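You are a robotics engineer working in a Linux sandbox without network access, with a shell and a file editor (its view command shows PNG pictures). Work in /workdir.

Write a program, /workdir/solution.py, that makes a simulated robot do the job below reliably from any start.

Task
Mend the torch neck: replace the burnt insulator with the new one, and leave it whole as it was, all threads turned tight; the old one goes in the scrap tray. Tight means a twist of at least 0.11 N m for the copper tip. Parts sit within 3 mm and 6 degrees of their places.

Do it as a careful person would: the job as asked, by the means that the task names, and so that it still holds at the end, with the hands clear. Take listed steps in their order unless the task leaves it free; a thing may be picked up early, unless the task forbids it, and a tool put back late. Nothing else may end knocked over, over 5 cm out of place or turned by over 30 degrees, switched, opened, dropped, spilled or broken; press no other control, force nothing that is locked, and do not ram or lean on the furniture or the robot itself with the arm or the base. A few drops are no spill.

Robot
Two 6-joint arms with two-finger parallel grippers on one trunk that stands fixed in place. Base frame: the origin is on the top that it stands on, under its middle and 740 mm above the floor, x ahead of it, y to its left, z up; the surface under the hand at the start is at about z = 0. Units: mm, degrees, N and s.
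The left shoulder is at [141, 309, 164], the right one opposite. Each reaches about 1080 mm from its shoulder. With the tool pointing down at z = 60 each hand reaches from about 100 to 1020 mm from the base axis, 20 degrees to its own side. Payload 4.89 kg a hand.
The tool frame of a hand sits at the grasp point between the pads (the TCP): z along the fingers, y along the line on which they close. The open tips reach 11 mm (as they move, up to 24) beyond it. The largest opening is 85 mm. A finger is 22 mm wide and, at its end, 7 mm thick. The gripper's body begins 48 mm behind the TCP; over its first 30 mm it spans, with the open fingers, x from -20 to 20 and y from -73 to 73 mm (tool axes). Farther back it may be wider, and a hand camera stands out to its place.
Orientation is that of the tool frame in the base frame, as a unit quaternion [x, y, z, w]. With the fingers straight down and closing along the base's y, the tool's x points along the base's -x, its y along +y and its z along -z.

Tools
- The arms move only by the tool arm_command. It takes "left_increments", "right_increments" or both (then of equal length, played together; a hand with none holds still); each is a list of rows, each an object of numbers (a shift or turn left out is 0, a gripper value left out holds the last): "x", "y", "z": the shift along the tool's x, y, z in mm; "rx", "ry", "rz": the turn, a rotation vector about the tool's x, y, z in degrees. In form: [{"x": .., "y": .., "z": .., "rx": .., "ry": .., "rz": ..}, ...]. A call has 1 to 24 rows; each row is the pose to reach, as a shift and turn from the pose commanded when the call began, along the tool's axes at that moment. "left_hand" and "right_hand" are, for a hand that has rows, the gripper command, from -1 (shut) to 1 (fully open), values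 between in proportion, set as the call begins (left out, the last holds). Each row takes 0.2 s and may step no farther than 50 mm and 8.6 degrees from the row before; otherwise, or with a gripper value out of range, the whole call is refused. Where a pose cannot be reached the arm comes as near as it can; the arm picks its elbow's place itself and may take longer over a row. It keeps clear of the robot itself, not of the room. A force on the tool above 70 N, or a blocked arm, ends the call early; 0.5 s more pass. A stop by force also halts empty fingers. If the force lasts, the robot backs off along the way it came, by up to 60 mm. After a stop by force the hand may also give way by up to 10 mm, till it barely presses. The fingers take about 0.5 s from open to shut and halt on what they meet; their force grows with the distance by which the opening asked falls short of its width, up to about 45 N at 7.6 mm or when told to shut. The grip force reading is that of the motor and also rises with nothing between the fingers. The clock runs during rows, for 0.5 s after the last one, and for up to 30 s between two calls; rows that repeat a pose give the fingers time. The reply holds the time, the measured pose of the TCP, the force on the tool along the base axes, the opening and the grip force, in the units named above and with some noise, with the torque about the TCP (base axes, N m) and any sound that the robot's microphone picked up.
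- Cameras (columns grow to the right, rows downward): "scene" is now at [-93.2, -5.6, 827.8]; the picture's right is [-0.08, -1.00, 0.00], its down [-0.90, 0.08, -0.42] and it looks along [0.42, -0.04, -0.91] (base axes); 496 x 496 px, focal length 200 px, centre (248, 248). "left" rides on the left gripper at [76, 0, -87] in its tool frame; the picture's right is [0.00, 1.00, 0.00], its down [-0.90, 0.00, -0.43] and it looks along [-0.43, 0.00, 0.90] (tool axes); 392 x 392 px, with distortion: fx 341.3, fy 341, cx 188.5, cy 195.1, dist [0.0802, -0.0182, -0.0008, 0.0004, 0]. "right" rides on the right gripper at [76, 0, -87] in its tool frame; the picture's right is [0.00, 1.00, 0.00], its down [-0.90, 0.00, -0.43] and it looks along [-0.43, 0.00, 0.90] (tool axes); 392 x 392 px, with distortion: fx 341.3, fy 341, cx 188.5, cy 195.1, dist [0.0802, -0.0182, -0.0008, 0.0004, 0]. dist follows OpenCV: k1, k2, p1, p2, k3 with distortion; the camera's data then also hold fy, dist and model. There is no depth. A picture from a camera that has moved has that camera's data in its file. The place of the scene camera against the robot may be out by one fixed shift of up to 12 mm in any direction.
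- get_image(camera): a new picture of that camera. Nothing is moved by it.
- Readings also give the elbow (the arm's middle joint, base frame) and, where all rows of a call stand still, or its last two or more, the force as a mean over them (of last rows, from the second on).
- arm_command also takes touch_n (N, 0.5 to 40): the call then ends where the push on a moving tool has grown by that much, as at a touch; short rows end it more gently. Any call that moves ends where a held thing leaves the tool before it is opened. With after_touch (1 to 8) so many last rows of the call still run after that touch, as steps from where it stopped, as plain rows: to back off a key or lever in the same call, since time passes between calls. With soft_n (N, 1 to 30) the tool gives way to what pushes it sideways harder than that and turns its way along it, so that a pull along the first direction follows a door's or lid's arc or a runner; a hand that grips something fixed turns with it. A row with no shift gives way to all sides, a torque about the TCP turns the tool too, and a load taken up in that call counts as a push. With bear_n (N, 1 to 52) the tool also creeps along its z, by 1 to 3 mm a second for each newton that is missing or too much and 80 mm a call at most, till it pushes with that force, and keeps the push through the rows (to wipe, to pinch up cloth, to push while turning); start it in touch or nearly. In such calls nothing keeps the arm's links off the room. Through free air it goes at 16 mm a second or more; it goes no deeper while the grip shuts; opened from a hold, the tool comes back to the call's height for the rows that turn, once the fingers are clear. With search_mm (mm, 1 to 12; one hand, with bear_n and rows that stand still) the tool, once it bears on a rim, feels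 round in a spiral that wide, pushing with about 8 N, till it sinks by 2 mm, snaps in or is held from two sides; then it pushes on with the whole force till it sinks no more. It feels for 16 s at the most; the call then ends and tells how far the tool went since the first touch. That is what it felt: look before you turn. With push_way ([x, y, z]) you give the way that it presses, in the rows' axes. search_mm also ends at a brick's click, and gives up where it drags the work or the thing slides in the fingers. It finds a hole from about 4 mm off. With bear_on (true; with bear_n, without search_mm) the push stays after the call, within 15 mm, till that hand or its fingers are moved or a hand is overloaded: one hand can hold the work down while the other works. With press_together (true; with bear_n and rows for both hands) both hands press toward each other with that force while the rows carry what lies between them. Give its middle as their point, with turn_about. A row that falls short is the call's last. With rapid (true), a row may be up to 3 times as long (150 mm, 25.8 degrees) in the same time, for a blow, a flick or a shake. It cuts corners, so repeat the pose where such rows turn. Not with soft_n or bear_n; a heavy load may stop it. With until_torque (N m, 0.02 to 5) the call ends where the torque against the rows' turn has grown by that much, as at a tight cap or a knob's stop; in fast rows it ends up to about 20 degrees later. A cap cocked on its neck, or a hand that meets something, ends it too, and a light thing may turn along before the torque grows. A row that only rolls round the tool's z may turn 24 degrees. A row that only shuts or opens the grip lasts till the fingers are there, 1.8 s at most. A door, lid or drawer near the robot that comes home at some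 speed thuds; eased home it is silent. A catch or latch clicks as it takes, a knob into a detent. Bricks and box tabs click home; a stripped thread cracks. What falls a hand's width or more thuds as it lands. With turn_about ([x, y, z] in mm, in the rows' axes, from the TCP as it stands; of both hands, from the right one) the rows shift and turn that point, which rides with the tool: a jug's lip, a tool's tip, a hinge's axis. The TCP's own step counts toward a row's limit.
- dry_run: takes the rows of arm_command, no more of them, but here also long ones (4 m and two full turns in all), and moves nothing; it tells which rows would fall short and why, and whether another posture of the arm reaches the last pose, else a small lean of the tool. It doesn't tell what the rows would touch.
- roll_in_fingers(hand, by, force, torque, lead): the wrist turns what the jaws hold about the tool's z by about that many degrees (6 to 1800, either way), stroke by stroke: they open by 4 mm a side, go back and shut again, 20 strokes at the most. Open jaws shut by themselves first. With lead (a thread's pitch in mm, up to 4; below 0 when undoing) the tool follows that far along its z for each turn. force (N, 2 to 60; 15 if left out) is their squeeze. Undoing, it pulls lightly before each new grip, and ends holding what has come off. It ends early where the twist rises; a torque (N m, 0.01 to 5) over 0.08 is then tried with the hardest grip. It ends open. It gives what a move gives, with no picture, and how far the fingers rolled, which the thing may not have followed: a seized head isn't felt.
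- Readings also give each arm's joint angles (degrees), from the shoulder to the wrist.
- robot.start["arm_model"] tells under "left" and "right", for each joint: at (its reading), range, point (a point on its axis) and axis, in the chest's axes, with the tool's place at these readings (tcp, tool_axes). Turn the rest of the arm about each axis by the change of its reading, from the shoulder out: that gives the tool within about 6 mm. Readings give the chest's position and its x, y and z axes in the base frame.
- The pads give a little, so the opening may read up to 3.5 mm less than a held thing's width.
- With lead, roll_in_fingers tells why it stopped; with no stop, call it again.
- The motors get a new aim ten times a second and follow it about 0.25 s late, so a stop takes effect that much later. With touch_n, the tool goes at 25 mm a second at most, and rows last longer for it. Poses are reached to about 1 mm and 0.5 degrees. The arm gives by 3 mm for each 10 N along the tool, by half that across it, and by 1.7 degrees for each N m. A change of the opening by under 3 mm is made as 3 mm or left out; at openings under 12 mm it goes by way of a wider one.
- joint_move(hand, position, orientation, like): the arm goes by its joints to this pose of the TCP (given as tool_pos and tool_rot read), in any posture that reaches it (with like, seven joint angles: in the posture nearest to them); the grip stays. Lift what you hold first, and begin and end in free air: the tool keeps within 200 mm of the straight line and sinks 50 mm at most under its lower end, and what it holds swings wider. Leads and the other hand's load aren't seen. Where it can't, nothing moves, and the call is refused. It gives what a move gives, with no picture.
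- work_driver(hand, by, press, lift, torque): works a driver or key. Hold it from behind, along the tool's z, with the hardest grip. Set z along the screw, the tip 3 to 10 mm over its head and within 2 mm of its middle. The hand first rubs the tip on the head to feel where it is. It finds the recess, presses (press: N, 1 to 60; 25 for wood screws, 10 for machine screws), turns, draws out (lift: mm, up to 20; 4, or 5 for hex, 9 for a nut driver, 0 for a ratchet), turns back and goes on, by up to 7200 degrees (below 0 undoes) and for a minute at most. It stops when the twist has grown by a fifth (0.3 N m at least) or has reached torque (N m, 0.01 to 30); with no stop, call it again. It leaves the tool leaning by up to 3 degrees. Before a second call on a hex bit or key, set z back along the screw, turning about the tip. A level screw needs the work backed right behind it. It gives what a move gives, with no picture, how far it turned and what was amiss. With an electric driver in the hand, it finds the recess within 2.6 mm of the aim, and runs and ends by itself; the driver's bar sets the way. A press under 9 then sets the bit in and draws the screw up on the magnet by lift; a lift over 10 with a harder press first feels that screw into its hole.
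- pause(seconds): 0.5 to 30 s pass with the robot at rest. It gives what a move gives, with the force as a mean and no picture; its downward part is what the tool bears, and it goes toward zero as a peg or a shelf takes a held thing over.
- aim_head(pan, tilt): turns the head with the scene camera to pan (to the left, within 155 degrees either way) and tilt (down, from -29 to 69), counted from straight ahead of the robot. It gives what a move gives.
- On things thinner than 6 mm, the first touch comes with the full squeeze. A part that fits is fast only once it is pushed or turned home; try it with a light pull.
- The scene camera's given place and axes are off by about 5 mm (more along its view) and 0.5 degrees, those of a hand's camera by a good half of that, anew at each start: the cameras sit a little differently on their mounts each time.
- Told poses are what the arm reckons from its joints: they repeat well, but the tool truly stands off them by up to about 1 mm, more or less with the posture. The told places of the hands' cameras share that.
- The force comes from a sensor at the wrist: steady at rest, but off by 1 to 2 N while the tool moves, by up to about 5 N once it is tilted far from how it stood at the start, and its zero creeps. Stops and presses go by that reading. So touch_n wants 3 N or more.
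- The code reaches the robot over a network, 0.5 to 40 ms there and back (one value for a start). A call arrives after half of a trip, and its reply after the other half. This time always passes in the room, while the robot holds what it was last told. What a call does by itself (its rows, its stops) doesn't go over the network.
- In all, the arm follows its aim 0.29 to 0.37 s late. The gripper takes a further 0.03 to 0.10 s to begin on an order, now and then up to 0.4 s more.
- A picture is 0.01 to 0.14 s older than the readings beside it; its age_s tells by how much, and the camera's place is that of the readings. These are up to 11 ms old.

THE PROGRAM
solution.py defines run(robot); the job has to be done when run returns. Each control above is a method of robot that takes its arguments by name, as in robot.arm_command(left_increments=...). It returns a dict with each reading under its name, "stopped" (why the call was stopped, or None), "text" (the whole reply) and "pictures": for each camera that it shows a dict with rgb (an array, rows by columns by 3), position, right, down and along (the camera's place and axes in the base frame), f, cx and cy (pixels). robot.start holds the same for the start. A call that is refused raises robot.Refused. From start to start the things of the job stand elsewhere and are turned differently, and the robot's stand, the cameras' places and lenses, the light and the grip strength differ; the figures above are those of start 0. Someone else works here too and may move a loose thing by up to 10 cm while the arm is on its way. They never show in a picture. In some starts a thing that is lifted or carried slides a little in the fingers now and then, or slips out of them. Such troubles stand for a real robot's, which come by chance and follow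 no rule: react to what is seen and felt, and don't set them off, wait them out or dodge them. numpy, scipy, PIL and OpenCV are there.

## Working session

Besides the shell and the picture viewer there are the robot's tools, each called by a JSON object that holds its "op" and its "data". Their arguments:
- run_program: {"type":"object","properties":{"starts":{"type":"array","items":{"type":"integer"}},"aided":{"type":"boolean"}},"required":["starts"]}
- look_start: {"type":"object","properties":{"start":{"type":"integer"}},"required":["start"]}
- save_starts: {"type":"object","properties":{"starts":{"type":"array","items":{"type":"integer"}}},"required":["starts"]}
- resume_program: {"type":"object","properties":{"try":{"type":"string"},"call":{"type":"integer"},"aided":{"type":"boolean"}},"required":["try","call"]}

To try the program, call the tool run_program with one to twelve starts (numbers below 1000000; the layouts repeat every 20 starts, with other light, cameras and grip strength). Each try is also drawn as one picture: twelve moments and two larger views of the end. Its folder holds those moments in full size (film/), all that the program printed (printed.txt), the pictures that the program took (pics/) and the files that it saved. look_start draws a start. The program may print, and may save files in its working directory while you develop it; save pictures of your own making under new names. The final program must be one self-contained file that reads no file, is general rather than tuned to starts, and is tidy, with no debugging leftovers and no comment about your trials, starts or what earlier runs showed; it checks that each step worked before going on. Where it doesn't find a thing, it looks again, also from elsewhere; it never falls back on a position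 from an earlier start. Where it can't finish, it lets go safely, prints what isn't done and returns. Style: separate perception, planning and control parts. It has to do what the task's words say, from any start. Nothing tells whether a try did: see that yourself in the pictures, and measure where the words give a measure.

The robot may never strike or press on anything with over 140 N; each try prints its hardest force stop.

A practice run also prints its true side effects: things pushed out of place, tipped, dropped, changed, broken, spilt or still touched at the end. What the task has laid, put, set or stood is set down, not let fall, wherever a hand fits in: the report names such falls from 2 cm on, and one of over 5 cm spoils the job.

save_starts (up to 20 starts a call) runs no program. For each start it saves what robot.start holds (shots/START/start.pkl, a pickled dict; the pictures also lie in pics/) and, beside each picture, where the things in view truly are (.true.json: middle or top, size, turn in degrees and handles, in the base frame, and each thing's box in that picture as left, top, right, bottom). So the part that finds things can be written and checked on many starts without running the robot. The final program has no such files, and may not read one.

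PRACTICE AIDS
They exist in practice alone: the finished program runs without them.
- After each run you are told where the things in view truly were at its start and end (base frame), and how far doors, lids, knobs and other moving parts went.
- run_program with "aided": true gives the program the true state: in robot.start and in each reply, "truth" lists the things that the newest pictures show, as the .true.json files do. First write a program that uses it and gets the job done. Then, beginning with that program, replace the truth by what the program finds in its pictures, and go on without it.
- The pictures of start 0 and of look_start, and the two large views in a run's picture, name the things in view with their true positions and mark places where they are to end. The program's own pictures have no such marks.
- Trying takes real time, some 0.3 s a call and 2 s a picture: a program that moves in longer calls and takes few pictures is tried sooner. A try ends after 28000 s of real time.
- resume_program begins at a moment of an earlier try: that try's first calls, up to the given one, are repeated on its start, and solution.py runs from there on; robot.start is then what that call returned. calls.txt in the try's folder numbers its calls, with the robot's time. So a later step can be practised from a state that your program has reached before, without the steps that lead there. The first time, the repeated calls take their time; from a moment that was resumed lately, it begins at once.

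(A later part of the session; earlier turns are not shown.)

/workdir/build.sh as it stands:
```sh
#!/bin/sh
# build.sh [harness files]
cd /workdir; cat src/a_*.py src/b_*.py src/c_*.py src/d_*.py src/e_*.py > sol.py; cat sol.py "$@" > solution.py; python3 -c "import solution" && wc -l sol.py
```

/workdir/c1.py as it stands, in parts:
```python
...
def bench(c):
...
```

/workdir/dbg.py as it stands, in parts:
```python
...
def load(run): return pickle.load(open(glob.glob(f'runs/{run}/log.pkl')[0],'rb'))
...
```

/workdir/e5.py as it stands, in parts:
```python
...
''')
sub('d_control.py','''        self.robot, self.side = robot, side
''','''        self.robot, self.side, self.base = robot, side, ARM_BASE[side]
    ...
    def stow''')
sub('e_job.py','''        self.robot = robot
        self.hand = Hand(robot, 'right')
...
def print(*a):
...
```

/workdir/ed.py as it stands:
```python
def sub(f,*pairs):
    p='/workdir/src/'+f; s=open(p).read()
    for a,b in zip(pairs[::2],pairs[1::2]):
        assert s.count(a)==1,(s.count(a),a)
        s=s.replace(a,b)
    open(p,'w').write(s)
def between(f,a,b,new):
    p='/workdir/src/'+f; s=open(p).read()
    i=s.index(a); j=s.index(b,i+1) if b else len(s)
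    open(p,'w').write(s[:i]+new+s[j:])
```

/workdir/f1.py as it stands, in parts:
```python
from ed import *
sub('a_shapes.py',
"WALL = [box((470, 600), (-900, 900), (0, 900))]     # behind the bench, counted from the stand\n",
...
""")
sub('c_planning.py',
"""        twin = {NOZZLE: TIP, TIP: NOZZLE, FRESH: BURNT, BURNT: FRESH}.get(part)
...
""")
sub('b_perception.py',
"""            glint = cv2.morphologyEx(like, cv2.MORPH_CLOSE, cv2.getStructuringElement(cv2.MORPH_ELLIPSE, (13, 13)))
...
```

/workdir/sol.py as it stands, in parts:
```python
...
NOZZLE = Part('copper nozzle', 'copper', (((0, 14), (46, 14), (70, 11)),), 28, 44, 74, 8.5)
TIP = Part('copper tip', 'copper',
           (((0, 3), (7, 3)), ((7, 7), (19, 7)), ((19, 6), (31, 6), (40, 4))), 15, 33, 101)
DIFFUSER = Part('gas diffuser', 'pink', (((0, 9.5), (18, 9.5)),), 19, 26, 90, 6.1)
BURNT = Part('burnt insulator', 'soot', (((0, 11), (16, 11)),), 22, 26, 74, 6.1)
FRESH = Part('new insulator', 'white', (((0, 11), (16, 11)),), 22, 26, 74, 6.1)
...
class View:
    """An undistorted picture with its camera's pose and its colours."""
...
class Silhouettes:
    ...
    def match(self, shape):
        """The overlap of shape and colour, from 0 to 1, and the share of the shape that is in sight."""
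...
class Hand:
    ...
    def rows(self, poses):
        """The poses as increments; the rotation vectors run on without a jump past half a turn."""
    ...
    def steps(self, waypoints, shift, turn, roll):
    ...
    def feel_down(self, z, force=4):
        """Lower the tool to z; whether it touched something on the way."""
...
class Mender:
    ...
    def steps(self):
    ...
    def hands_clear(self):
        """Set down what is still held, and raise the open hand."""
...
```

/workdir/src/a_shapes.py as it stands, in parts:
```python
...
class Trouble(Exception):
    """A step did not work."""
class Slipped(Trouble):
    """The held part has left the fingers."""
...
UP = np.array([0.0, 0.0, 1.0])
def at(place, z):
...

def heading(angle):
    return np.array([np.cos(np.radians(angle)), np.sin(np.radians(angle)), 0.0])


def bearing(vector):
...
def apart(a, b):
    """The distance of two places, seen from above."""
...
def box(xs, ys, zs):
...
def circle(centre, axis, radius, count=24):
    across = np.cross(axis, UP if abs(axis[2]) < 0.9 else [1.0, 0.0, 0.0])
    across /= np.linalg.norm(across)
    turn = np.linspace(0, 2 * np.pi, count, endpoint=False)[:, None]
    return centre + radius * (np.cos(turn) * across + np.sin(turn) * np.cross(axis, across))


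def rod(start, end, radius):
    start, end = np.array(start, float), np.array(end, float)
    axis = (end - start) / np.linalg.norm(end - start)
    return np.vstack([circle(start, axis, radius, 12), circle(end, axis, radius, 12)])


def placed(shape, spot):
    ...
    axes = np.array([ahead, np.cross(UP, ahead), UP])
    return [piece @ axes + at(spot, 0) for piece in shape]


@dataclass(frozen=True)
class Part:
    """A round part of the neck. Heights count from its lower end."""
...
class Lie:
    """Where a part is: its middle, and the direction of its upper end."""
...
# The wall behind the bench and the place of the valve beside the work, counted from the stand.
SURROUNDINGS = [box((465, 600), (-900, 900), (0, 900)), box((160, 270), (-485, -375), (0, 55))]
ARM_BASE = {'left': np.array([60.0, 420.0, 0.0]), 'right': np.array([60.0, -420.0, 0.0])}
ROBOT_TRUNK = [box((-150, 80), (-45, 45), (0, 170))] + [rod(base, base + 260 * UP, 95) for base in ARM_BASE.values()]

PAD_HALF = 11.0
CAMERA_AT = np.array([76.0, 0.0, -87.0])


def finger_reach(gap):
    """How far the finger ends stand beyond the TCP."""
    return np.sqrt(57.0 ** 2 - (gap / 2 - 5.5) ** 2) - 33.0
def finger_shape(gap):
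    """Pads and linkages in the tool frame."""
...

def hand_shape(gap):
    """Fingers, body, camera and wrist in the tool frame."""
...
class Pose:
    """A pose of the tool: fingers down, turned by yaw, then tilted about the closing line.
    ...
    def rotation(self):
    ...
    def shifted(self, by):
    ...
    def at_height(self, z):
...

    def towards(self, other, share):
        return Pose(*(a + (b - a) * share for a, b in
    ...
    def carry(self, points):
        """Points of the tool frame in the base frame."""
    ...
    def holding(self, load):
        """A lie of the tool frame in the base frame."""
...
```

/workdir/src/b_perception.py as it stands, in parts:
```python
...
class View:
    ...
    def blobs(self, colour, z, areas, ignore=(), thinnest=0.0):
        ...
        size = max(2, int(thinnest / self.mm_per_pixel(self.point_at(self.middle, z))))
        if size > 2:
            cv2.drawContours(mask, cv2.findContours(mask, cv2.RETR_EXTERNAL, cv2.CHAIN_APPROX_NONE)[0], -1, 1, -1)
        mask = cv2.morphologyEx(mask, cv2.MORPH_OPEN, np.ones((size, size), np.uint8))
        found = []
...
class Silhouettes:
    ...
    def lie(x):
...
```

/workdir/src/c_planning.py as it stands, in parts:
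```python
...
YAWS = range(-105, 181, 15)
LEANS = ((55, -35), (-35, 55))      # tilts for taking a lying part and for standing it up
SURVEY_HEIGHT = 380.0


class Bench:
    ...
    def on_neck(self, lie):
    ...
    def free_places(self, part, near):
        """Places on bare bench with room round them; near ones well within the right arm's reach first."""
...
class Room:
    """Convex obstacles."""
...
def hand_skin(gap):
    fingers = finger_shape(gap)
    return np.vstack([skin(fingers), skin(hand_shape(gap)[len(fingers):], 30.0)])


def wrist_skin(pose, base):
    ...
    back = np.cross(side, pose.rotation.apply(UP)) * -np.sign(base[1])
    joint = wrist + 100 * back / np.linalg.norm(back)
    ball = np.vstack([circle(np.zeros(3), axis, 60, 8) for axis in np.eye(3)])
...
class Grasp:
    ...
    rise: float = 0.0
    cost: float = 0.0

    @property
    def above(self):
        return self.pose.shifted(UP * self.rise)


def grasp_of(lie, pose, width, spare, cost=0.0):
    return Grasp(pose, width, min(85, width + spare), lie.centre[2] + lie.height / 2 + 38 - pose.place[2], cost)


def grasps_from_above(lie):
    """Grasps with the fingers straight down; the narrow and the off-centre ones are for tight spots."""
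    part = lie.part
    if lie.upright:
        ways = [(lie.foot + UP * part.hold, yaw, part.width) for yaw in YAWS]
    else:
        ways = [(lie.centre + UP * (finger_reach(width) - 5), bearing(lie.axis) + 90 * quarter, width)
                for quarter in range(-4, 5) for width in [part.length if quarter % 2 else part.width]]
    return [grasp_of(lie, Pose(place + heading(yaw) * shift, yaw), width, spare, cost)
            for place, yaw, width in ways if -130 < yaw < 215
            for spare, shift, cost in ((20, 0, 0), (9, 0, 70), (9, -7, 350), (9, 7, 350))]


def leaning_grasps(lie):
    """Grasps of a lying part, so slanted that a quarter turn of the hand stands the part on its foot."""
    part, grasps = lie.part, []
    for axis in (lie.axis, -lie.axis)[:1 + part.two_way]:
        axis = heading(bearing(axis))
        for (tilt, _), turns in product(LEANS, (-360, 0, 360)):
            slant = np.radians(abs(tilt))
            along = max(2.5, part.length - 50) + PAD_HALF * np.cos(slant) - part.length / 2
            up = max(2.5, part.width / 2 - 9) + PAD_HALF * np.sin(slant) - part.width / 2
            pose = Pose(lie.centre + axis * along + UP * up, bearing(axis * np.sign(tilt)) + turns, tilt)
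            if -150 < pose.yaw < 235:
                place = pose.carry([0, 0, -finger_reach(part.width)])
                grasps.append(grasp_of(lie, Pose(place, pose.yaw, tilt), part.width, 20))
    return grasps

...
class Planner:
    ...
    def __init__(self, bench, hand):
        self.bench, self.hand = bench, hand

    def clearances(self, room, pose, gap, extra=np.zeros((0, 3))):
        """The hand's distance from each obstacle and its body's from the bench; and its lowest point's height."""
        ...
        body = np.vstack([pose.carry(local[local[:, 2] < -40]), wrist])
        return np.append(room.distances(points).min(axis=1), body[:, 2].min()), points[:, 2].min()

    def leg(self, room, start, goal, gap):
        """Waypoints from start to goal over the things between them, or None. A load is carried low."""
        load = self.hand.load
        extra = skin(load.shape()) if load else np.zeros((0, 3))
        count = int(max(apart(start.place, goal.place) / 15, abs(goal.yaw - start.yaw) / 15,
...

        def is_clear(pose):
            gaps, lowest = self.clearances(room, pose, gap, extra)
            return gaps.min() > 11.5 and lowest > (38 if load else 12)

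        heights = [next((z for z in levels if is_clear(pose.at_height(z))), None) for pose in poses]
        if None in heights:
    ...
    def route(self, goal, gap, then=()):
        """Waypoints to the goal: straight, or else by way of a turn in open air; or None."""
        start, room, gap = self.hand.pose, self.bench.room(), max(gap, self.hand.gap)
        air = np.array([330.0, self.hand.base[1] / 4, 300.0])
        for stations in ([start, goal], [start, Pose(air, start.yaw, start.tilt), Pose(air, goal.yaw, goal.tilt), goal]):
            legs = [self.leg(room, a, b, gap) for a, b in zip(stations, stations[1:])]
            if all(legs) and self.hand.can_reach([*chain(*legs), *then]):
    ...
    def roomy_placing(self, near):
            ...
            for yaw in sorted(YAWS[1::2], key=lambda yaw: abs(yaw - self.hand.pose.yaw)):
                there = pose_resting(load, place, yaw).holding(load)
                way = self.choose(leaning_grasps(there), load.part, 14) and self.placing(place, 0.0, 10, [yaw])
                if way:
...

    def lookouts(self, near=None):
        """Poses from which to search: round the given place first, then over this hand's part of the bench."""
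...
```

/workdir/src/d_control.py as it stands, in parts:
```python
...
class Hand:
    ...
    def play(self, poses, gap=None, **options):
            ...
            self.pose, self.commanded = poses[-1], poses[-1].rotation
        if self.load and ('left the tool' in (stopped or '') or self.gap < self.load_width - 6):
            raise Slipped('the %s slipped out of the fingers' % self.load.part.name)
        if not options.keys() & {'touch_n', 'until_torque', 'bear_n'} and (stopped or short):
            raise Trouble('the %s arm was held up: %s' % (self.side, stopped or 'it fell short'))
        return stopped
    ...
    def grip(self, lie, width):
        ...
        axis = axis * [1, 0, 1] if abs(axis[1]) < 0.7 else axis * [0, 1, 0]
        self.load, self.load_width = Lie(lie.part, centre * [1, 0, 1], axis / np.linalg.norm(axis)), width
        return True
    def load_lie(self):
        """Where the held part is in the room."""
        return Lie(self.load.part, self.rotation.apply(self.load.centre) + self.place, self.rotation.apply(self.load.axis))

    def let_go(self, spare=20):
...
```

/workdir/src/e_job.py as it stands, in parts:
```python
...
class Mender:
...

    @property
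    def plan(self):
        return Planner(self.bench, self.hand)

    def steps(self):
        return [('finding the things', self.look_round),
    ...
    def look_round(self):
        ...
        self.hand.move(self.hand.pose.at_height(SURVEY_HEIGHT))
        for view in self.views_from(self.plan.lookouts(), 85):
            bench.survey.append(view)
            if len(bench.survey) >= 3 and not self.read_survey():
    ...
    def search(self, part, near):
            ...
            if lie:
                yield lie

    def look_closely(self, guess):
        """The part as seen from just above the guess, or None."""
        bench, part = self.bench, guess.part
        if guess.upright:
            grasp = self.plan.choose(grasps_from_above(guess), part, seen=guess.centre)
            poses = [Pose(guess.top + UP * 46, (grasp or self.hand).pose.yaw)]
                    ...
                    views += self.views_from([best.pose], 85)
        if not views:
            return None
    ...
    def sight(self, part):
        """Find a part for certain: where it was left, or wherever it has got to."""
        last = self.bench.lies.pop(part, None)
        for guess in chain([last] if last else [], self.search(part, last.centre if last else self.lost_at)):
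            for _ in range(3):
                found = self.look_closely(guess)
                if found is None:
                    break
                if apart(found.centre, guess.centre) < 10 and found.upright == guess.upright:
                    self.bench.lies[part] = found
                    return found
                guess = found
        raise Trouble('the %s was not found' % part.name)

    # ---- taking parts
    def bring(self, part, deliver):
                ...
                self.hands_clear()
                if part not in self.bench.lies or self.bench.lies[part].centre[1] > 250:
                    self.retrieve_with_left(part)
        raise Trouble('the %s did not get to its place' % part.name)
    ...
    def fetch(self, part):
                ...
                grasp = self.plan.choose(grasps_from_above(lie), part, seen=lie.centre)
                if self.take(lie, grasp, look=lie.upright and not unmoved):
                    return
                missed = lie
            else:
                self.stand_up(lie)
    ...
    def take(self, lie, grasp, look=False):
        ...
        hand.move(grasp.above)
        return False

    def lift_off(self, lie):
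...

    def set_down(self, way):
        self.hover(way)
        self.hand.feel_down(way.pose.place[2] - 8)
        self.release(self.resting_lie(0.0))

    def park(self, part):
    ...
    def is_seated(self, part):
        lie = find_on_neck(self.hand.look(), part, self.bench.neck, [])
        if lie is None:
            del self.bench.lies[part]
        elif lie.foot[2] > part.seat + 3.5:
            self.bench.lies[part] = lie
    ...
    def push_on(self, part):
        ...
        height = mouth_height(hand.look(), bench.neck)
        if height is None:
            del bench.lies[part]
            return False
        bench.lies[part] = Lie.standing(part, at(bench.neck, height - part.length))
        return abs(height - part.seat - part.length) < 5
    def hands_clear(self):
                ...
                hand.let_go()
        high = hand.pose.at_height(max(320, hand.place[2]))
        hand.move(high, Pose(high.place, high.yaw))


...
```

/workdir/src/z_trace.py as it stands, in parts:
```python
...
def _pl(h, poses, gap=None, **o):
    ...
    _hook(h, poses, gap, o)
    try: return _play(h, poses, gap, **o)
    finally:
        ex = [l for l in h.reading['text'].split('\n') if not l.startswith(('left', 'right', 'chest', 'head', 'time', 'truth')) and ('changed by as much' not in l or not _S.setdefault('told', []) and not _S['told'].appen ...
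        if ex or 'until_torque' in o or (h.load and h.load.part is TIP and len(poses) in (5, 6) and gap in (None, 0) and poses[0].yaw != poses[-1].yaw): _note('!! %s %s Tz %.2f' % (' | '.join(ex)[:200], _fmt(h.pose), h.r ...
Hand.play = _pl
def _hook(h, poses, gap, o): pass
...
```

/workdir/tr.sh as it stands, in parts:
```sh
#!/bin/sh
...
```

View /workdir/my/a.png

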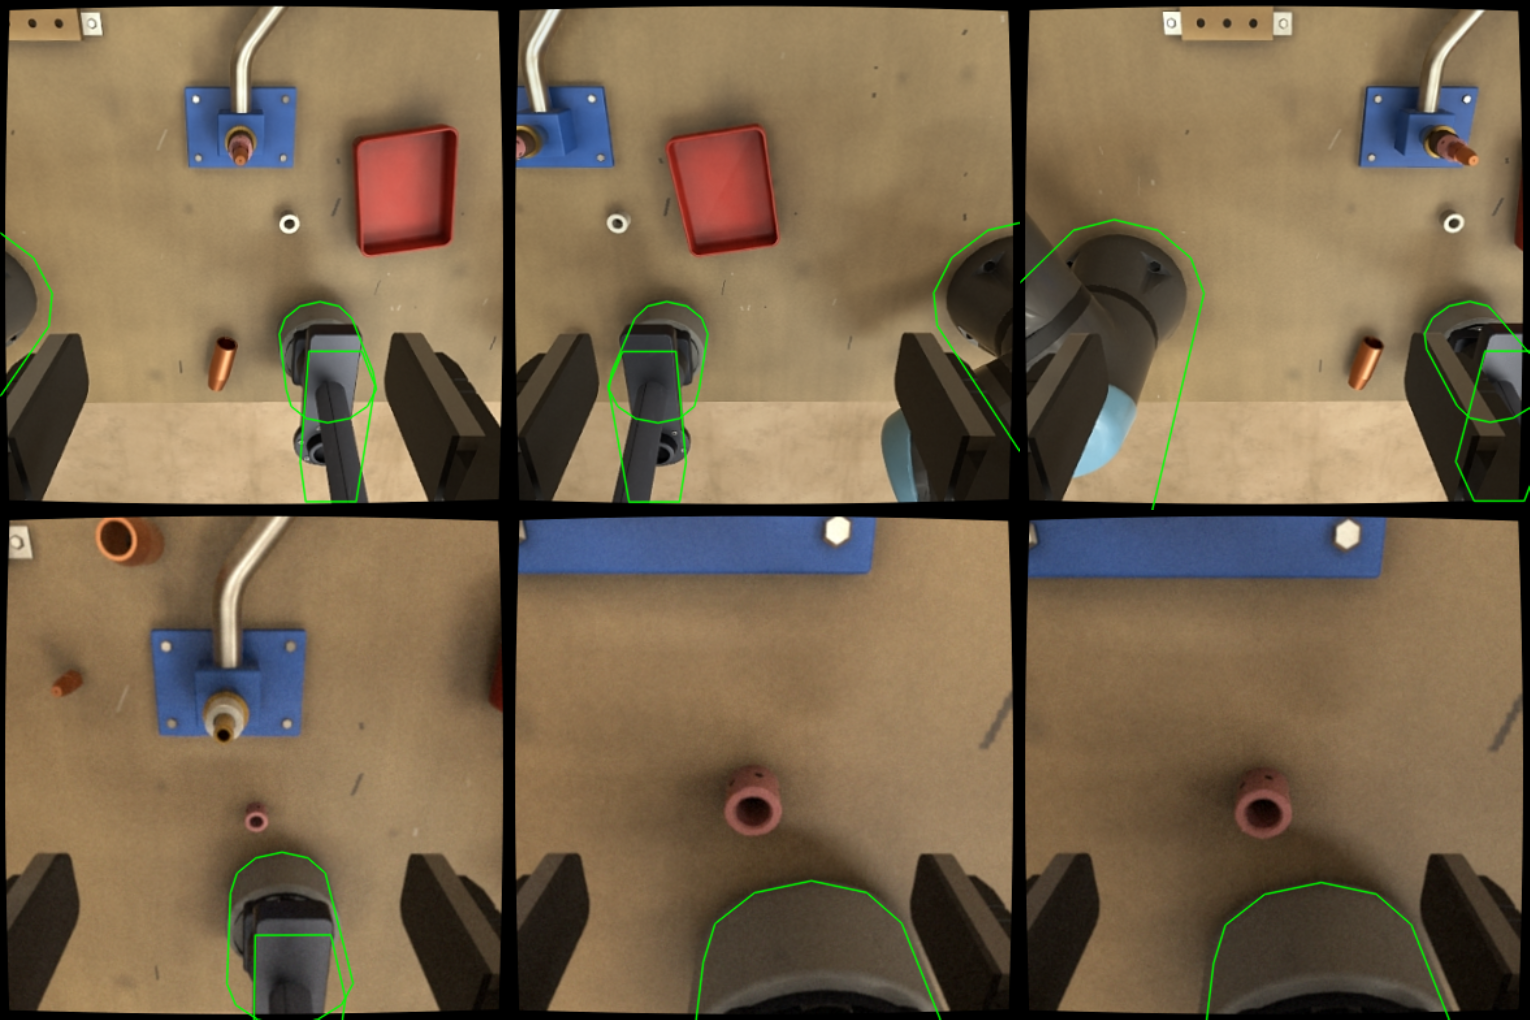

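```bash
cd /workdir && cat > f2.py <<'E'
from ed import *
sub('a_shapes.py',
"box((465, 600), (-900, 900), (0, 900))","box((495, 600), (-900, 900), (40, 900))",
"ROBOT_TRUNK = [box((-150, 80), (-45, 45), (0, 170))] + [rod(base, base + 260 * UP, 95) for base in ARM_BASE.values()]\n",
"""ROBOT_TRUNK = [rod((0, 0, 0), (0, 0, 90), 52), box((-150, 48), (-35, 35), (50, 150))] + \\
              [rod(base, base + 260 * UP, 95) for base in ARM_BASE.values()]
""",
"""CAMERA_AT = np.array([76.0, 0.0, -87.0])
""","""CAMERA_AT = np.array([76.0, 0.0, -87.0])
# The hand's body, wrist and camera, in the tool frame.
HAND_BODY = [box((-20, 20), (-35, 35), (-48, -78)), rod((0, 0, -78), (0, 0, -190), 45),
             rod((0, 0, -190), (0, 0, -320), 62), CAMERA_AT + box((-40, 24), (-24, 24), (8, -35))]
""",
"""    def towards(self, other, share):""","""    def backed(self, by):
        \"\"\"The pose drawn back along the fingers.\"\"\"
        return Pose(self.carry([0, 0, -by]), self.yaw, self.tilt)

    def towards(self, other, share):""")
between('a_shapes.py','def hand_shape','@dataclass\nclass Pose','')
sub('b_perception.py',
"""        if size > 2:
            cv2.drawContours(mask, cv2.findContours(mask, cv2.RETR_EXTERNAL, cv2.CHAIN_APPROX_NONE)[0], -1, 1, -1)
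""","""        for contour in cv2.findContours(mask, cv2.RETR_LIST, cv2.CHAIN_APPROX_NONE)[0]:
            if cv2.contourArea(contour) < (4 * size) ** 2:
                cv2.drawContours(mask, [contour], -1, 1, -1)
""")
sub('c_planning.py',
"SURVEY_HEIGHT = 380.0\n","SLANTS = (0, -30, 30)               # tilts for getting at a part beside something tall\nSURVEY_HEIGHT = 380.0\n",
"""                       for piece in shape]

""","""                       for piece in shape]
        self.slender = np.vstack([np.zeros((0, 3))] + [piece for piece in shape if np.ptp(piece[:, :2], 0).max() < 40])

""",
"""    fingers = finger_shape(gap)
    return np.vstack([skin(fingers), skin(hand_shape(gap)[len(fingers):], 30.0)])
""","""    return np.vstack([skin(finger_shape(gap)), skin(HAND_BODY, 30.0)])
""",
"""    cost: float = 0.0

    @property
    def above""","""    cost: float = 0.0
    true: bool = True   # straight and centred, as the work on the neck needs

    @property
    def above""",
"""def grasp_of(lie, pose, width, spare, cost=0.0):
    return Grasp(pose, width, min(85, width + spare), lie.centre[2] + lie.height / 2 + 38 - pose.place[2], cost)
""","""def grasp_of(lie, pose, width, spare):
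    return Grasp(pose, width, min(85, width + spare), lie.centre[2] + lie.height / 2 + 38 - pose.place[2])
""",
"""                place = pose.carry([0, 0, -finger_reach(part.width)])
                grasps.append(grasp_of(lie, Pose(place, pose.yaw, tilt), part.width, 20))
""","""                grasps.append(grasp_of(lie, pose.backed(finger_reach(part.width)), part.width, 20))
""",
"""        self.bench, self.hand = bench, hand
""","""        self.bench, self.hand = bench, hand
        self.body = Room(HAND_BODY)
""",
"""        return np.append(room.distances(points).min(axis=1), body[:, 2].min()), points[:, 2].min()
""","""        slender = self.body.distances(pose.rotation.inv().apply(room.slender - pose.place))
        return np.r_[room.distances(points).min(axis=1), slender.min(), body[:, 2].min()], points[:, 2].min()
""",
"""
        def is_clear(pose):
            gaps, lowest = self.clearances(room, pose, gap, extra)
            return gaps.min() > 11.5 and lowest > (38 if load else 12)
""","""        # What is too tall to rise above may be passed as closely as the way begins or ends.
        ends = [self.clearances(room, pose.at_height(560), gap, extra)[0] for pose in (start, goal)]
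        margins = np.clip(np.minimum(*ends) - 1, -4, 11.5)

        def is_clear(pose):
            gaps, lowest = self.clearances(room, pose, gap, extra)
            return (gaps > margins).all() and lowest > (38 if load else 12)
""",
"""        start, room, gap = self.hand.pose, self.bench.room(), max(gap, self.hand.gap)
        air = np.array([330.0, self.hand.base[1] / 4, 300.0])
        for stations in ([start, goal], [start, Pose(air, start.yaw, start.tilt), Pose(air, goal.yaw, goal.tilt), goal]):
""","""        if not 200 < apart(goal.place, self.hand.base) < 950:
            return None
        start, room, gap = self.hand.pose, self.bench.room(), max(gap, self.hand.gap)
        detour = [Pose(self.open_air, pose.yaw, pose.tilt) for pose in (start, goal)]
        for stations in [start, goal], [start, *detour, goal]:
""",
"""    def clearances(self""","""    @property
    def open_air(self):
        return np.array([330.0, self.hand.base[1] / 4, 320.0])

    def clearances(self""",
"""        load = self.hand.load
        for place in self.bench.free_places(load.part, near)[:400:8]:""","""        load, tilt = self.hand.load, self.hand.pose.tilt
        for place in self.bench.free_places(load.part, near)[:400:8]:""",
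"there = pose_resting(load, place, yaw).holding(load)","there = pose_resting(load, place, yaw, tilt).holding(load)",
"self.placing(place, 0.0, 10, [yaw])","self.placing(place, tilt, 10, [yaw])")
between('c_planning.py','def grasps_from_above','def leaning_grasps','''def grasps_from_above(lie):
    """Grasps with the fingers down; the narrow, off-centre and slanted ones are for tight spots."""
    part, grasps = lie.part, []
    if lie.upright:
        ways = [(yaw, part.width) for yaw in YAWS]
    else:
        ways = [(bearing(lie.axis) + 90 * quarter, part.length if quarter % 2 else part.width)
                for quarter in range(-4, 5)]
    for (yaw, width), tilt in product(ways, SLANTS):
        corner = PAD_HALF * np.sin(np.radians(abs(tilt)))
        if lie.upright:
            ends = Pose(lie.foot + UP * (part.hold - finger_reach(width) + corner), yaw, tilt)
        else:
            ends = Pose(lie.centre, yaw, tilt).backed(-min(5, part.width / 2 - 1.5 - corner))
        for spare, shift, cost in ((20, 0, 0), (9, 0, 70), (9, -7, 350), (9, 7, 350)):
            if -130 < yaw < 215 and not (tilt and shift):
                grasp = grasp_of(lie, ends.backed(finger_reach(width)).shifted(heading(yaw) * shift), width, spare)
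                grasp.cost, grasp.true = cost + 10 * abs(tilt), not (tilt or shift)
                grasps.append(grasp)
    return grasps


''')
between('c_planning.py','    def lookouts',None,'''    def survey_poses(self):
        x, y = self.bench.neck
        return [Pose(np.array([max(190, x + ahead), y + aside, SURVEY_HEIGHT]))
                for ahead, aside in ((0, -170), (0, 130), (170, -60), (170, -260))]

    def lookouts(self, near):
        """Poses from which to search: close over the place, then all over the bench and from all sides."""
        spots = box(np.arange(self.bench.neck[0] + 380, -120, -210), np.arange(-560, 800, 270), (SURVEY_HEIGHT,))
        wide = [(apart(spot, near) + 150 * rank, rank, Pose(spot - 80 * heading(yaw), yaw))
                for rank, yaw in enumerate((0, 180, 90, -90)) for spot in spots]
        poses = [Pose(at(near, 250), yaw) for yaw in (0, 180)] + [way[2] for way in sorted(wide, key=lambda w: w[:2])]
        room = self.bench.room()
        return [pose for pose in poses
                if 260 < apart(pose.place, self.hand.base) < 800 and self.clearances(room, pose, 85)[0].min() > 15]

    def close_lookout(self, lie, views):
        """A pose for a close look at the part, from another direction than the given views; or None."""
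        ways = []
        for yaw, tilt, distance in product(YAWS, SLANTS, (85, 150)):
            pose = Pose(lie.centre, yaw, tilt).backed(distance)
            sights = [unit(origin - lie.centre) for origin in [pose.carry(CAMERA_AT)] + [v.origin for v in views]]
            if all(sights[0] @ other < 0.82 for other in sights[1:]):
                ways.append(Grasp(pose, 65, 85, cost=5 * abs(tilt)))
        best = self.choose(ways, lie.part, 11.5, lie.centre)
        return best and best.pose
''')
sub('a_shapes.py','def heading(angle):','''def unit(vector):
    return vector / np.linalg.norm(vector)


def heading(angle):''',
"""    across = np.cross(axis, UP if abs(axis[2]) < 0.9 else [1.0, 0.0, 0.0])
    across /= np.linalg.norm(across)
""","""    across = unit(np.cross(axis, UP if abs(axis[2]) < 0.9 else [1.0, 0.0, 0.0]))
""","axis = (end - start) / np.linalg.norm(end - start)","axis = unit(end - start)")
sub('c_planning.py',"100 * back / np.linalg.norm(back)","100 * unit(back)")
sub('d_control.py',"axis / np.linalg.norm(axis)), width","unit(axis)), width",
"""        if self.load and ('left the tool' in (stopped or '') or self.gap < self.load_width - 6):
            raise Slipped('the %s slipped out of the fingers' % self.load.part.name)
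        if not options.keys() & {'touch_n', 'until_torque', 'bear_n'} and (stopped or short):
""","""        lost = 'left the tool' in (stopped or '')
        if self.load and (lost or self.gap < self.load_width - 6):
            raise Slipped('the %s slipped out of the fingers' % self.load.part.name)
        if (stopped or short) and not (lost or options.keys() & {'touch_n', 'until_torque', 'bear_n'}):
""",
"""        return Lie(self.load.part, self.rotation.apply(self.load.centre) + self.place, self.rotation.apply(self.load.axis))
""","""        centre, axis = self.rotation.apply([self.load.centre, self.load.axis])
        return Lie(self.load.part, self.place + centre, axis)
""")
sub('e_job.py',
"self.views_from(self.plan.lookouts(), 85):\n            bench.survey","self.views_from(self.plan.survey_poses() + self.plan.lookouts(bench.neck)[:12], 85):\n            bench.survey",
"""            if lie:
                yield lie
""","""            if lie:
                self.lost_at = lie.centre
                yield lie
""",
"""                if part not in self.bench.lies or self.bench.lies[part].centre[1] > 250:
""","""                if part not in self.bench.lies or not self.bench.on_neck(self.bench.lies[part]):
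""",
"""                if self.take(lie, grasp, look=lie.upright and not unmoved):
                    return
                missed = lie
""","""                if not self.take(lie, grasp, look=lie.upright and not unmoved):
                    missed = lie
                elif grasp.true:
                    return
                else:
                    self.set_down(self.plan.free_placing(bench.neck, grasp.pose.tilt))
""",
"""        high = hand.pose.at_height(max(320, hand.place[2]))
        hand.move(high, Pose(high.place, high.yaw))
""","""        hand.move(hand.pose.at_height(max(320, hand.place[2])))
        if hand.pose.tilt:
            self.travel(Pose(self.plan.open_air, hand.pose.yaw))
""",
"""        last = self.bench.lies.pop(part, None)
        for guess in chain([last] if last else [], self.search(part, last.centre if last else self.lost_at)):
            for _ in range(3):
                found = self.look_closely(guess)
                if found is None:
                    break
                if apart(found.centre, guess.centre) < 10 and found.upright == guess.upright:
                    self.bench.lies[part] = found
                    return found
                guess = found
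        raise Trouble('the %s was not found' % part.name)
""","""        last, in_vain = self.bench.lies.pop(part, None), []
        if last:
            self.lost_at = last.centre
        for guess in chain([last] if last else [], self.search(part, self.lost_at)):
            if sum(apart(guess.centre, place) < 10 for place in in_vain) > 1:
                continue
            in_vain.append(guess.centre)
            for _ in range(3):
                found = self.look_closely(guess)
                if found is None:
                    break
                if apart(found.centre, guess.centre) < 10 and found.upright == guess.upright:
                    self.bench.lies[part] = found
                    return found
                guess = found
        raise Trouble('the %s was not found within reach' % part.name)
""",
"""            del bench.lies[part]
            return False
""","""            return False
""",
"""        if lie is None:
            del self.bench.lies[part]
""","""        if lie is None:
            self.lost_at = self.bench.lies.pop(part).centre
""")
sub('e_job.py',"""        if height is None:
            return False
""","""        if height is None:
            self.lost_at = bench.lies.pop(part).centre
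            return False
""")
between('e_job.py',"        if guess.upright:\n            grasp = self.plan.choose","        if not views:","""        grasp = guess.upright and self.plan.choose(grasps_from_above(guess), part, seen=guess.centre)
        if grasp:
            views = list(self.views_from([grasp.above.shifted(UP * 8)], grasp.gap))
        else:
            views = []
            while len(views) < 2:
                pose = self.plan.close_lookout(guess, views)
                if not (pose and self.travel(pose, 85)):
                    break
                views.append(self.hand.look())
""")
E
python3 f2.py; ./build.sh src/z_trace.py; grep -n "DROP" runs/027_start2[0-7]/trace.txt | cut -c1-110; for r in 21 22 25 26 27; do echo $r; grep -n "DROP" runs/027_start$r/trace.txt | tail -1 | cut -c1-40; done; head -5 runs/027_start27/calls.txt
```

```text
1588 sol.py
runs/027_start20/trace.txt:27:  44.9    DROP copper nozzle at <[155.7 145.2 202.3] y0 t0>
runs/027_start20/trace.txt:67: 153.8    DROP copper tip at <[265.7 170.4  82.6] y185 t0>
runs/027_start20/trace.txt:97: 195.4    DROP gas diffuser at <[171.9 216.9  82.3] y39 t0>
runs/027_start20/trace.txt:153: 286.4   DROP burnt insulator at <[162.   42.6 117.4] y20 t0>
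runs/027_start20/trace.txt:187: 336.6   DROP new insulator at <[207.4  88.5  92. ] y90 t0>
runs/027_start20/trace.txt:261: 461.2   DROP copper tip at <[169.7 148.4 153. ] y0 t0>
runs/027_start20/trace.txt:332: 631.1   DROP copper nozzle at <[153.6 105.8 200. ] y150 t0>
runs/027_start21/trace.txt:27:  49.2    DROP copper nozzle at <[223.   55.2 202.4] y0 t0>
runs/027_start21/trace.txt:105: 254.1    DROP copper tip at <[207.3  95.8 142.6] y195 t0>
runs/027_start21/trace.txt:135: 298.2    DROP gas diffuser at <[259.  -47.3  63.9] y-90 t0>
runs/027_start21/trace.txt:210: 399.8   DROP gas diffuser at <[226.3   8.6 146. ] y-15 t0>
runs/027_start22/trace.txt:27:  49.7    DROP copper nozzle at <[273.4  47.9 178.1] y0 t0>
runs/027_start23/trace.txt:101: 190.5   DROP new insulator at <[302.7 192.5  74. ] y120 t0>
runs/027_start23/trace.txt:181: 344.5   DROP copper nozzle at <[358.6 130.4 135.2] y75 t0>
runs/027_start24/trace.txt:27:  53.0    DROP copper nozzle at <[303.2  -4.9 179.1] y0 t0>
runs/027_start25/trace.txt:65: 144.4    DROP gas diffuser at <[276.7  86.5 116.2] y180 t0>
runs/027_start25/trace.txt:118: 204.4   DROP new insulator at <[265.  108.1 122. ] y15 t0>
runs/027_start26/trace.txt:51: 127.9    DROP copper tip at <[248.9 -56.5  71.2] y183 t0>
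runs/027_start27/trace.txt:27:  47.7    DROP copper nozzle at <[255.1  44.9 172.1] y0 t0>
21
210: 399.8   DROP gas diffuser at <[226.
22
27:  49.7    DROP copper nozzle at <[273
25
118: 204.4   DROP new insulator at <[265
26
51: 127.9    DROP copper tip at <[248.9 
27
27:  47.7    DROP copper nozzle at <[255
1 5.7 s arm_command
2 6.9 s arm_command
3 8.1 s aim_head
4 8.1 s get_image
5 10.7 s arm_command
```

```bash
cd /workdir && cat > src/x_resume.py <<'E'
def _main(robot):
    st = _pk.load(open('/workdir/resume.pkl', 'rb'))
    s = st[min(st, key=lambda t: abs(t - robot.start['time']))]
    P = {p.name: p for p in (FRESH, DIFFUSER, BURNT, NOZZLE, TIP)}
    m = Mender(robot); b = m.bench; _S['hand'] = m.right
    for k in ('neck', 'stand', 'tray', 'rack', 'leaflet'): setattr(b, k, s['bench'][k])
    b.lies = {P[n]: Lie(P[n], c, a) for n, (c, a) in s['bench']['lies'].items()}
    m.right.mount_error = s['err']; b.survey = [View(p, s['err']) for p in s['survey']]
    m.lost_at = s['lost_at']
    for name, step in m.steps()[s['step']:s['step'] + s['count']]:
        try: step(); print('done', name)
        except Trouble as t: print('FAILED', name, t); break
    m.hands_clear()
E
cat > mkres.py <<'E'
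"""mkres.py RUN:time[:count] ... -> resume.pkl; prints the call numbers"""
import sys,re,pickle,numpy as np
out={}
for a in sys.argv[1:]:
    run,t,*c=a.split(':'); t=float(t); l=pickle.load(open(f'runs/{run}/log.pkl','rb'))
    calls=[x.split() for x in open(f'runs/{run}/calls.txt')]; calls=[x for x in calls if x and x[0].isdigit()]
    call=[x for x in calls if float(x[1])>=t-0.05 and x[3]=='arm_command'][0]
    e=[e for e in l if e.get('time',0)>float(call[1])-0.1][0]
    step=sum(1 for x in open(f'runs/{run}/trace.txt') if re.match(r' *[\d.]+ bring\(',x) and float(x.split()[0])<=t)
    out[float(call[1])]=dict(bench=e['bench'],err=l[5]['err'],survey=[x['pic'] for x in l[5:8]],lost_at=e['pos'],step=step,count=int(c[0]) if c else 1)
    print(run,'call',call[0],'step',step,list(e['bench']['lies']))
pickle.dump(out,open('resume.pkl','wb'))
E
python3 mkres.py 027_start27:49.5 027_start25:388.1 027_start22:51.5 027_start21:401.5; ./build.sh src/z_trace.py src/x_resume.py
```

```text
027_start27 call 35 step 1 ['burnt insulator', 'gas diffuser', 'copper tip', 'new insulator']
027_start25 call 256 step 8 ['burnt insulator', 'new insulator', 'gas diffuser', 'copper tip']
027_start22 call 37 step 1 ['burnt insulator', 'gas diffuser', 'copper tip', 'new insulator']
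027_start21 call 301 step 6 ['copper nozzle', 'copper tip', 'burnt insulator', 'new insulator']
1588 sol.py
```

{"op": "resume_program", "data": {"try": "027_start27", "call": 35, "aided": true}}

```text
start 27: the program ran to its end; ended at 119 s after 58 calls; force stops 0; side effects: none; picture: runs/028_start27/film.png
truly, at the start (base frame, mm): copper nozzle middle [255.0, 95.0, 109.0], turned -90.0 degrees; neck scrap top [435.0, -106.0, 4.0], turned -60.0 degrees; leaflet middle [505.0, 338.0, 133.0], turned -71.0 degrees; scrap tray middle [435.0, -106.0, 14.0], turned -60.0 degrees; ball valve lever middle [476.0, -349.0, 48.0], turned to 0.0 degrees (shut 90.0, open 0.0); ball valve middle [470.0, -335.0, 22.0], turned -65.0 degrees
truly, at the end (base frame, mm): new insulator middle [168.0, -80.0, 8.0], turned -65.0 degrees; gas diffuser middle [255.0, 95.0, 99.0], turned -90.0 degrees; copper tip middle [255.0, 95.0, 121.0], turned -90.0 degrees; copper nozzle middle [256.0, -21.0, 35.0], turned -91.0 degrees; burnt insulator middle [255.0, 95.0, 82.0], turned -90.0 degrees; neck scrap top [435.0, -106.0, 4.0], turned -60.0 degrees; scrap tray middle [435.0, -106.0, 14.0], turned -60.0 degrees
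truly, parts that move: ball valve lever turns from 90 (shut) to 0 (open) degrees: 0 at the start, 0 to 0 on the way, 0 at the end
done taking off the nozzle
real 86 sim 119
```

{"op": "resume_program", "data": {"try": "027_start25", "call": 256, "aided": true}}

```text
start 25: the program ran to its end; ended at 514 s after 122 calls; force stops 0; side effects: none; picture: runs/029_start25/film.png
truly, at the start (base frame, mm): new insulator middle [230.0, 75.0, 8.0], turned -44.0 degrees; copper nozzle middle [305.0, 145.0, 109.0], turned -90.0 degrees; neck scrap top [360.0, -103.0, 4.0], turned -103.0 degrees; leaflet middle [569.0, 406.0, 133.0], turned -106.0 degrees; ball valve lever middle [526.0, -299.0, 48.0], turned to 0.0 degrees (shut 90.0, open 0.0); ball valve middle [520.0, -285.0, 22.0], turned -65.0 degrees; scrap tray middle [360.0, -103.0, 14.0], turned -103.0 degrees
truly, at the end (base frame, mm): copper nozzle middle [770.0, -266.0, 14.0], turned -38.0 degrees; burnt insulator middle [358.0, -103.0, 12.0], turned -106.0 degrees; neck scrap top [360.0, -103.0, 4.0], turned -103.0 degrees; ball valve lever middle [526.0, -299.0, 48.0], turned to 0.0 degrees (shut 90.0, open 0.0); ball valve middle [520.0, -285.0, 22.0], turned -65.0 degrees; scrap tray middle [360.0, -103.0, 14.0], turned -103.0 degrees
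truly, parts that move: ball valve lever turns from 90 (shut) to 0 (open) degrees: 0 at the start, 0 to 0 on the way, 0 at the end
Trying again, since there is no free way for the hand.
The left hand gives up: there is no free way for the hand.
FAILED pushing the nozzle on the left arm was held up: it fell short
CRASH , in play
    raise Trouble('the %s arm was held up: %s' % (self.side, stopped or 'it fell short'))
<run_path>.Trouble: the left arm was held up: it fell short

real 122 sim 514
```

{"op": "resume_program", "data": {"try": "027_start22", "call": 37, "aided": true}}

```text
start 22: the program ran to its end; ended at 164 s after 225 calls; force stops 0; side effects: none; picture: runs/030_start22/film.png
truly, at the start (base frame, mm): copper nozzle middle [255.0, 95.0, 109.0], turned -90.0 degrees; neck scrap top [190.0, -78.0, 4.0], turned 9.0 degrees; leaflet middle [509.0, 390.0, 133.0], turned -99.0 degrees; ball valve lever middle [476.0, -349.0, 48.0], turned to 0.0 degrees (shut 90.0, open 0.0); ball valve middle [470.0, -335.0, 22.0], turned -65.0 degrees
truly, at the end (base frame, mm): new insulator middle [155.0, 42.0, 8.0], turned 93.0 degrees; gas diffuser middle [255.0, 95.0, 99.0], turned -90.0 degrees; copper tip middle [255.0, 95.0, 121.0], turned -90.0 degrees; copper nozzle middle [299.0, -21.0, 35.0], turned 3.0 degrees; burnt insulator middle [255.0, 95.0, 82.0], turned -90.0 degrees; neck scrap top [190.0, -78.0, 4.0], turned 9.0 degrees; scrap tray middle [190.0, -78.0, 14.0], turned 9.0 degrees
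truly, parts that move: ball valve lever turns from 90 (shut) to 0 (open) degrees: 0 at the start, 0 to 0 on the way, 0 at the end
done taking off the nozzle
real 158 sim 164
```

{"op": "resume_program", "data": {"try": "027_start21", "call": 301, "aided": true}}

```text
start 21: the program ran to its end; ended at 402 s after 2 calls; force stops 0; side effects: none; picture: runs/031_start21/film.png
truly, at the start (base frame, mm): new insulator middle [206.0, -66.0, 8.0], turned -64.0 degrees; copper nozzle middle [205.0, 45.0, 109.0], turned -90.0 degrees; neck scrap top [237.0, -216.0, 4.0], turned 91.0 degrees; leaflet middle [510.0, 147.0, 133.0], turned -99.0 degrees; ball valve lever middle [426.0, -399.0, 48.0], turned to 0.0 degrees (shut 90.0, open 0.0); ball valve middle [420.0, -385.0, 22.0], turned -65.0 degrees; scrap tray middle [237.0, -216.0, 14.0], turned 91.0 degrees
truly, at the end (base frame, mm): new insulator middle [205.0, 45.0, 82.0], turned -71.0 degrees; copper tip middle [210.0, 160.0, 20.0], turned -146.0 degrees; copper nozzle middle [300.0, 101.0, 35.0], turned -34.0 degrees; burnt insulator middle [239.0, -216.0, 12.0], turned -60.0 degrees; neck scrap top [237.0, -216.0, 4.0], turned 91.0 degrees; scrap tray middle [237.0, -216.0, 14.0], turned 91.0 degrees; leaflet middle [510.0, 147.0, 133.0], turned -99.0 degrees
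truly, parts that move: ball valve lever turns from 90 (shut) to 0 (open) degrees: 0 at the start, 0 to 0 on the way, 0 at the end
CRASH ~~~~~~~~~^^
Refused: row 5 steps farther than a row can; nothing moved

real 1 sim 402
```

```bash
cd /workdir && echo; ./tr.sh 028_start27 40 | grep -v "^stopped"| cut -c1-140; echo == 25; ./tr.sh 029_start25 60 | grep -v "None $\|File\|^  *[a-z~^]" | cut -c1-150; echo == 21; head -12 runs/031_start21/trace.txt | cut -c1-150; sed -n '299,302p' runs/027_start21/calls.txt
```

```text
 70.1 look #3 <[254.2 37.9 124. ] y-90 t30>
 70.1 find_by_bore(<nozzle [254.2 49.6 43. ] up>,10) -> <nozzle [254.6 52.2 43. ] up> err [-0.4 1.2 0. ] tilt 0 yaw -90.0
 70.1 sight -> <nozzle [254.6 52.2 43. ] up> 
 70.1 take(<nozzle [254.6 52.2 43. ] up>,G<[254.6 40.6 54.4] y-90 t30> w28 g48)
 76.2 feel_down(54.37,5) -> False at [254.4 40.8 54.6] F [-0.7 1. 1.3] Tz -0.07 gap 48.1 gf 0
 76.2 look #4 <[254.6 40.6 54.4] y-90 t30>
 76.2 find_again(<nozzle [254.6 52.2 43. ] up>) -> None 
 77.3 take -> False 
 77.3 sight(nozzle)
 79.9 look #5 <[254.6 40.6 124. ] y-90 t30>
 79.9 find_by_bore(<nozzle [254.6 52.2 43. ] up>,10) -> <nozzle [254.5 52.6 43. ] up> err [-0.5 1.6 0. ] tilt 0 yaw -90.0
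 79.9 sight -> <nozzle [254.5 52.6 43. ] up> 
 79.9 take(<nozzle [254.5 52.6 43. ] up>,G<[254.5 41. 54.4] y-90 t30> w28 g48)
 86.0 feel_down(54.37,5) -> False at [254.3 41. 54.3] F [-0.8 1.3 1.2] Tz -0.06 gap 48.1 gf 0
 87.0 grip(<nozzle [254.5 52.6 43. ] up>,28) -> True at [254.4 41. 54.4] F [-0.1 1.6 2. ] Tz -0.06 gap 28.1 gf 43
 87.0 take -> True 
 87.0 free_placing([255. 95.4],30) -> G<[255. -31.6 46.4] y-90 t30> w28 g48 
 87.0 set_down(G<[255. -31.6 46.4] y-90 t30> w28 g48)
 93.0 !! stopped in row 2 : the force on the tool changed by as much as was asked; the commanded pose now lies on the row's line, as far alo
 93.0 feel_down(38.43) -> True at [255.4 -31.7 61.3] F [-0.5 0.9 1.5] Tz -0.08 gap 28.1 gf 44
 95.4 sight(nozzle)
 99.1 look #6 <[255.3 -20. 116. ] y-60 t0>
 99.1 find_by_bore(<nozzle [255.3 -20. 35. ] up>,10) -> <nozzle [254.9 -20.8 35. ] up> err [-0.1 0.2 0. ] tilt 0 yaw -91.0
 99.1 sight -> <nozzle [254.9 -20.8 35. ] up> 
 99.1 take(<nozzle [254.9 -20.8 35. ] up>,G<[254.9 -20.8 44. ] y-60 t0> w28 g48)
 105.2 feel_down(44.00,5) -> False at [254.7 -20.3 44.3] F [0.1 0.4 0.4] Tz -0.01 gap 48.4 gf 0
 107.3 look #7 <[255.1 -20.8 44. ] y-60 t0>
 107.3 find_again(<nozzle [254.9 -20.8 35. ] up>) -> <nozzle [255.9 -22.6 35. ] up> err [ 0.9 -1.6 0. ] tilt 0 yaw -91.0
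 108.5 grip(<nozzle [254.9 -20.8 35. ] up>,28) -> True at [254.6 -20.4 44.3] F [ 0.2 -0.1 0.4] Tz -0.01 gap 28.1 gf 43
 108.5 take -> True 
 108.5 park(nozzle)
 108.5 free_placing([255. 95.4]) -> G<[254.7 -19.6 44.4] y-60 t0> w28 g48 
 108.5 set_down(G<[254.7 -19.6 44.4] y-60 t0> w28 g48)
 114.7 feel_down(36.37) -> True at [255.7 -20.1 44.4] F [ 0.2 -0.3 1.2] Tz 0.02 gap 28.1 gf 44
 117.2 look #8 <[255.6 -20.3 116. ] y-60 t0>
 117.2 find_by_bore(<nozzle [255.9 -20.5 35. ] up>,5) -> <nozzle [255.6 -20.6 35. ] up> err [-0.4 0.4 0. ] tilt 0 yaw -91.0
 117.2 find_again(<nozzle [255.9 -20.5 35. ] up>) -> <nozzle [255.6 -20.6 35. ] up> err [-0.4 0.4 0. ] tilt 0 yaw -91.0
 117.2 park -> True 
 117.2 hands_clear()
== 25
 434.4 look #9 <[-25.4 250. 380. ] y0 t0>
 441.8 look #10 <[344.6 -20. 380. ] y180 t0>
 444.9 look #11 <[554.6 -20. 380. ] y180 t0>
 449.4 look #12 <[264.6 170. 380. ] y90 t0>
 453.8 look #13 <[604.6 -20. 380. ] y0 t0>
 453.8 find_part(nozzle) -> <nozzle [ 769.4 -265.7 14. ] lying 53 slope 0> err [-0.6 0.3 0. ] tilt 90 yaw -38.0
 458.8 look #14 <[ 726.9 -265.7 87.6] y0 t-30>
 462.4 look #15 <[ 716.3 -212.7 143.9] y-45 t-30>
 462.4 find_part(nozzle,([ 769.4 -265.7 14. ],130)) -> <nozzle [ 770.4 -266.2 13.4] lying 52 slope 1> err [ 0.4 -0.2 -0.6] tilt 90 yaw -38.0
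 462.4 sight -> <nozzle [ 770.4 -266.2 13.4] lying 52 slope 1> 
 462.4 stand_up(<nozzle [ 770.4 -266.2 13.4] lying 52 slope 1>)
 462.4 take(<nozzle [ 770.4 -266.2 13.4] lying 52 slope 1>,None)
 462.4 hands_clear()
 467.9 retrieve_with_left(nozzle)
 471.2 sight(nozzle)
 482.9 look #16 <[604.6 250. 380. ] y0 t0>
 487.4 look #17 <[184.6 -20. 380. ] y0 t0>
 491.0 look #18 <[394.6 250. 380. ] y0 t0>
 495.8 look #19 <[ 474.6 -100. 380. ] y90 t0>
 503.0 look #20 <[684.6 60. 380. ] y-90 t0>
 503.0 find_part(nozzle) -> <nozzle [ 764.8 -262.8 14. ] lying 53 slope 0> err [-5.2 3.2 -0. ] tilt 90 yaw -38.0
 508.1 look #21 <[ 734.8 -232.7 87.6] y-45 t-30>
 512.1 look #22 <[ 692.4 -282.2 143.9] y15 t-30>
 512.1 find_part(nozzle,([ 764.8 -262.8 14. ],130)) -> <nozzle [ 771.4 -270.1 11.7] lying 51 slope -2> err [ 1.4 -4.1 -2.3] tilt 90 yaw -38.0
 512.1 sight -> <nozzle [ 771.4 -270.1 11.7] lying 51 slope -2> 
 512.1 stand_up(<nozzle [ 771.4 -270.1 11.7] lying 51 slope -2>)
 512.1 take(<nozzle [ 771.4 -270.1 11.7] lying 51 slope -2>,None)
 512.1 hands_clear()
 513.5 hands_clear()
Traceback (most recent call last):
<run_path>.Trouble: the left arm was held up: it fell short

== 21
 401.6 bring(gas diffuser)
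 401.6  sight(gas diffuser)
Traceback (most recent call last):
  File "solution.py", line 1655, in run
    try: _main(_Robot(robot))
         ~~~~~^^^^^^^^^^^^^^^
  File "solution.py", line 1671, in _main
    try: step(); print('done', name)
         ~~~~^^
  File "solution.py", line 1113, in <lambda>
    ('fitting the diffuser', lambda: self.bring(DIFFUSER, self.slide_on)),
                                     ~~~~~~~~~~^^^^^^^^^^^^^^^^^^^^^^^^^
299 398.5 s arm_command
300 399.8 s arm_command
301 401.6 s arm_command
302 401.6 s dry_run
```

```bash
cd /workdir && cat > f3.py <<'E'
from ed import *
sub('c_planning.py',"SLANTS = (0, -30, 30)               #","SLANTS = (0, -30, 30, -42, 55)      #",
"""        corner = PAD_HALF * np.sin(np.radians(abs(tilt)))
""","""        slant = np.radians(abs(tilt))
        corner = PAD_HALF * np.sin(slant)
""",
".backed(-min(5, part.width / 2 - 1.5 - corner))",".backed(-min(5, (part.width / 2 - 1.5 - corner) / np.cos(slant)))",
"if -130 < yaw < 215 and not (tilt and shift):","if -130 < yaw < 215 and not (tilt and shift and lie.upright):",
"product(YAWS, SLANTS, (85, 150))","product(YAWS, SLANTS[:3], (85, 150))")
sub('e_job.py',"""        hand.move(hand.pose.at_height(max(320, hand.place[2])))
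        if hand.pose.tilt:
            self.travel(Pose(self.plan.open_air, hand.pose.yaw))
""","""        if not self.travel(Pose(self.plan.open_air, hand.pose.yaw)):
            hand.move(hand.pose.shifted(UP * 100))
""",
"""        self.hover(way)
        self.hand.feel_down(way.pose.place[2] - 8)
        self.release(self.resting_lie(0.0))
""","""        self.hover(way)
        self.lower_to(way.pose.place[2])
        self.release(self.resting_lie(0.0))
""",
"""    def set_down(self, way):
""","""    def lower_to(self, z):
        \"\"\"Lower the load till it rests, which should be at the tool's height z; an early touch is tried again.\"\"\"
        if self.hand.feel_down(z - 8) and self.hand.place[2] > z + 5:
            self.hand.feel_down(z - 8, 6)

    def set_down(self, way):
""",
"""            hand.feel_down(way.pose.place[2] - 8)
            low =""","""            self.lower_to(way.pose.place[2])
            low =""")
sub('z_trace.py',"    try: return _play(h, poses, gap, **o)\n","    try: return _play(h, poses, gap, **o)\n    except _S['robot'].Refused: _note('REFUSED\\n' + '\\n'.join(str(np.round(list(r.values()), 2).tolist()) for r in h.rows(poses)[:9])); raise\n")
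E
python3 f3.py; ./build.sh src/z_trace.py src/x_resume.py
```

```text
1593 sol.py
```

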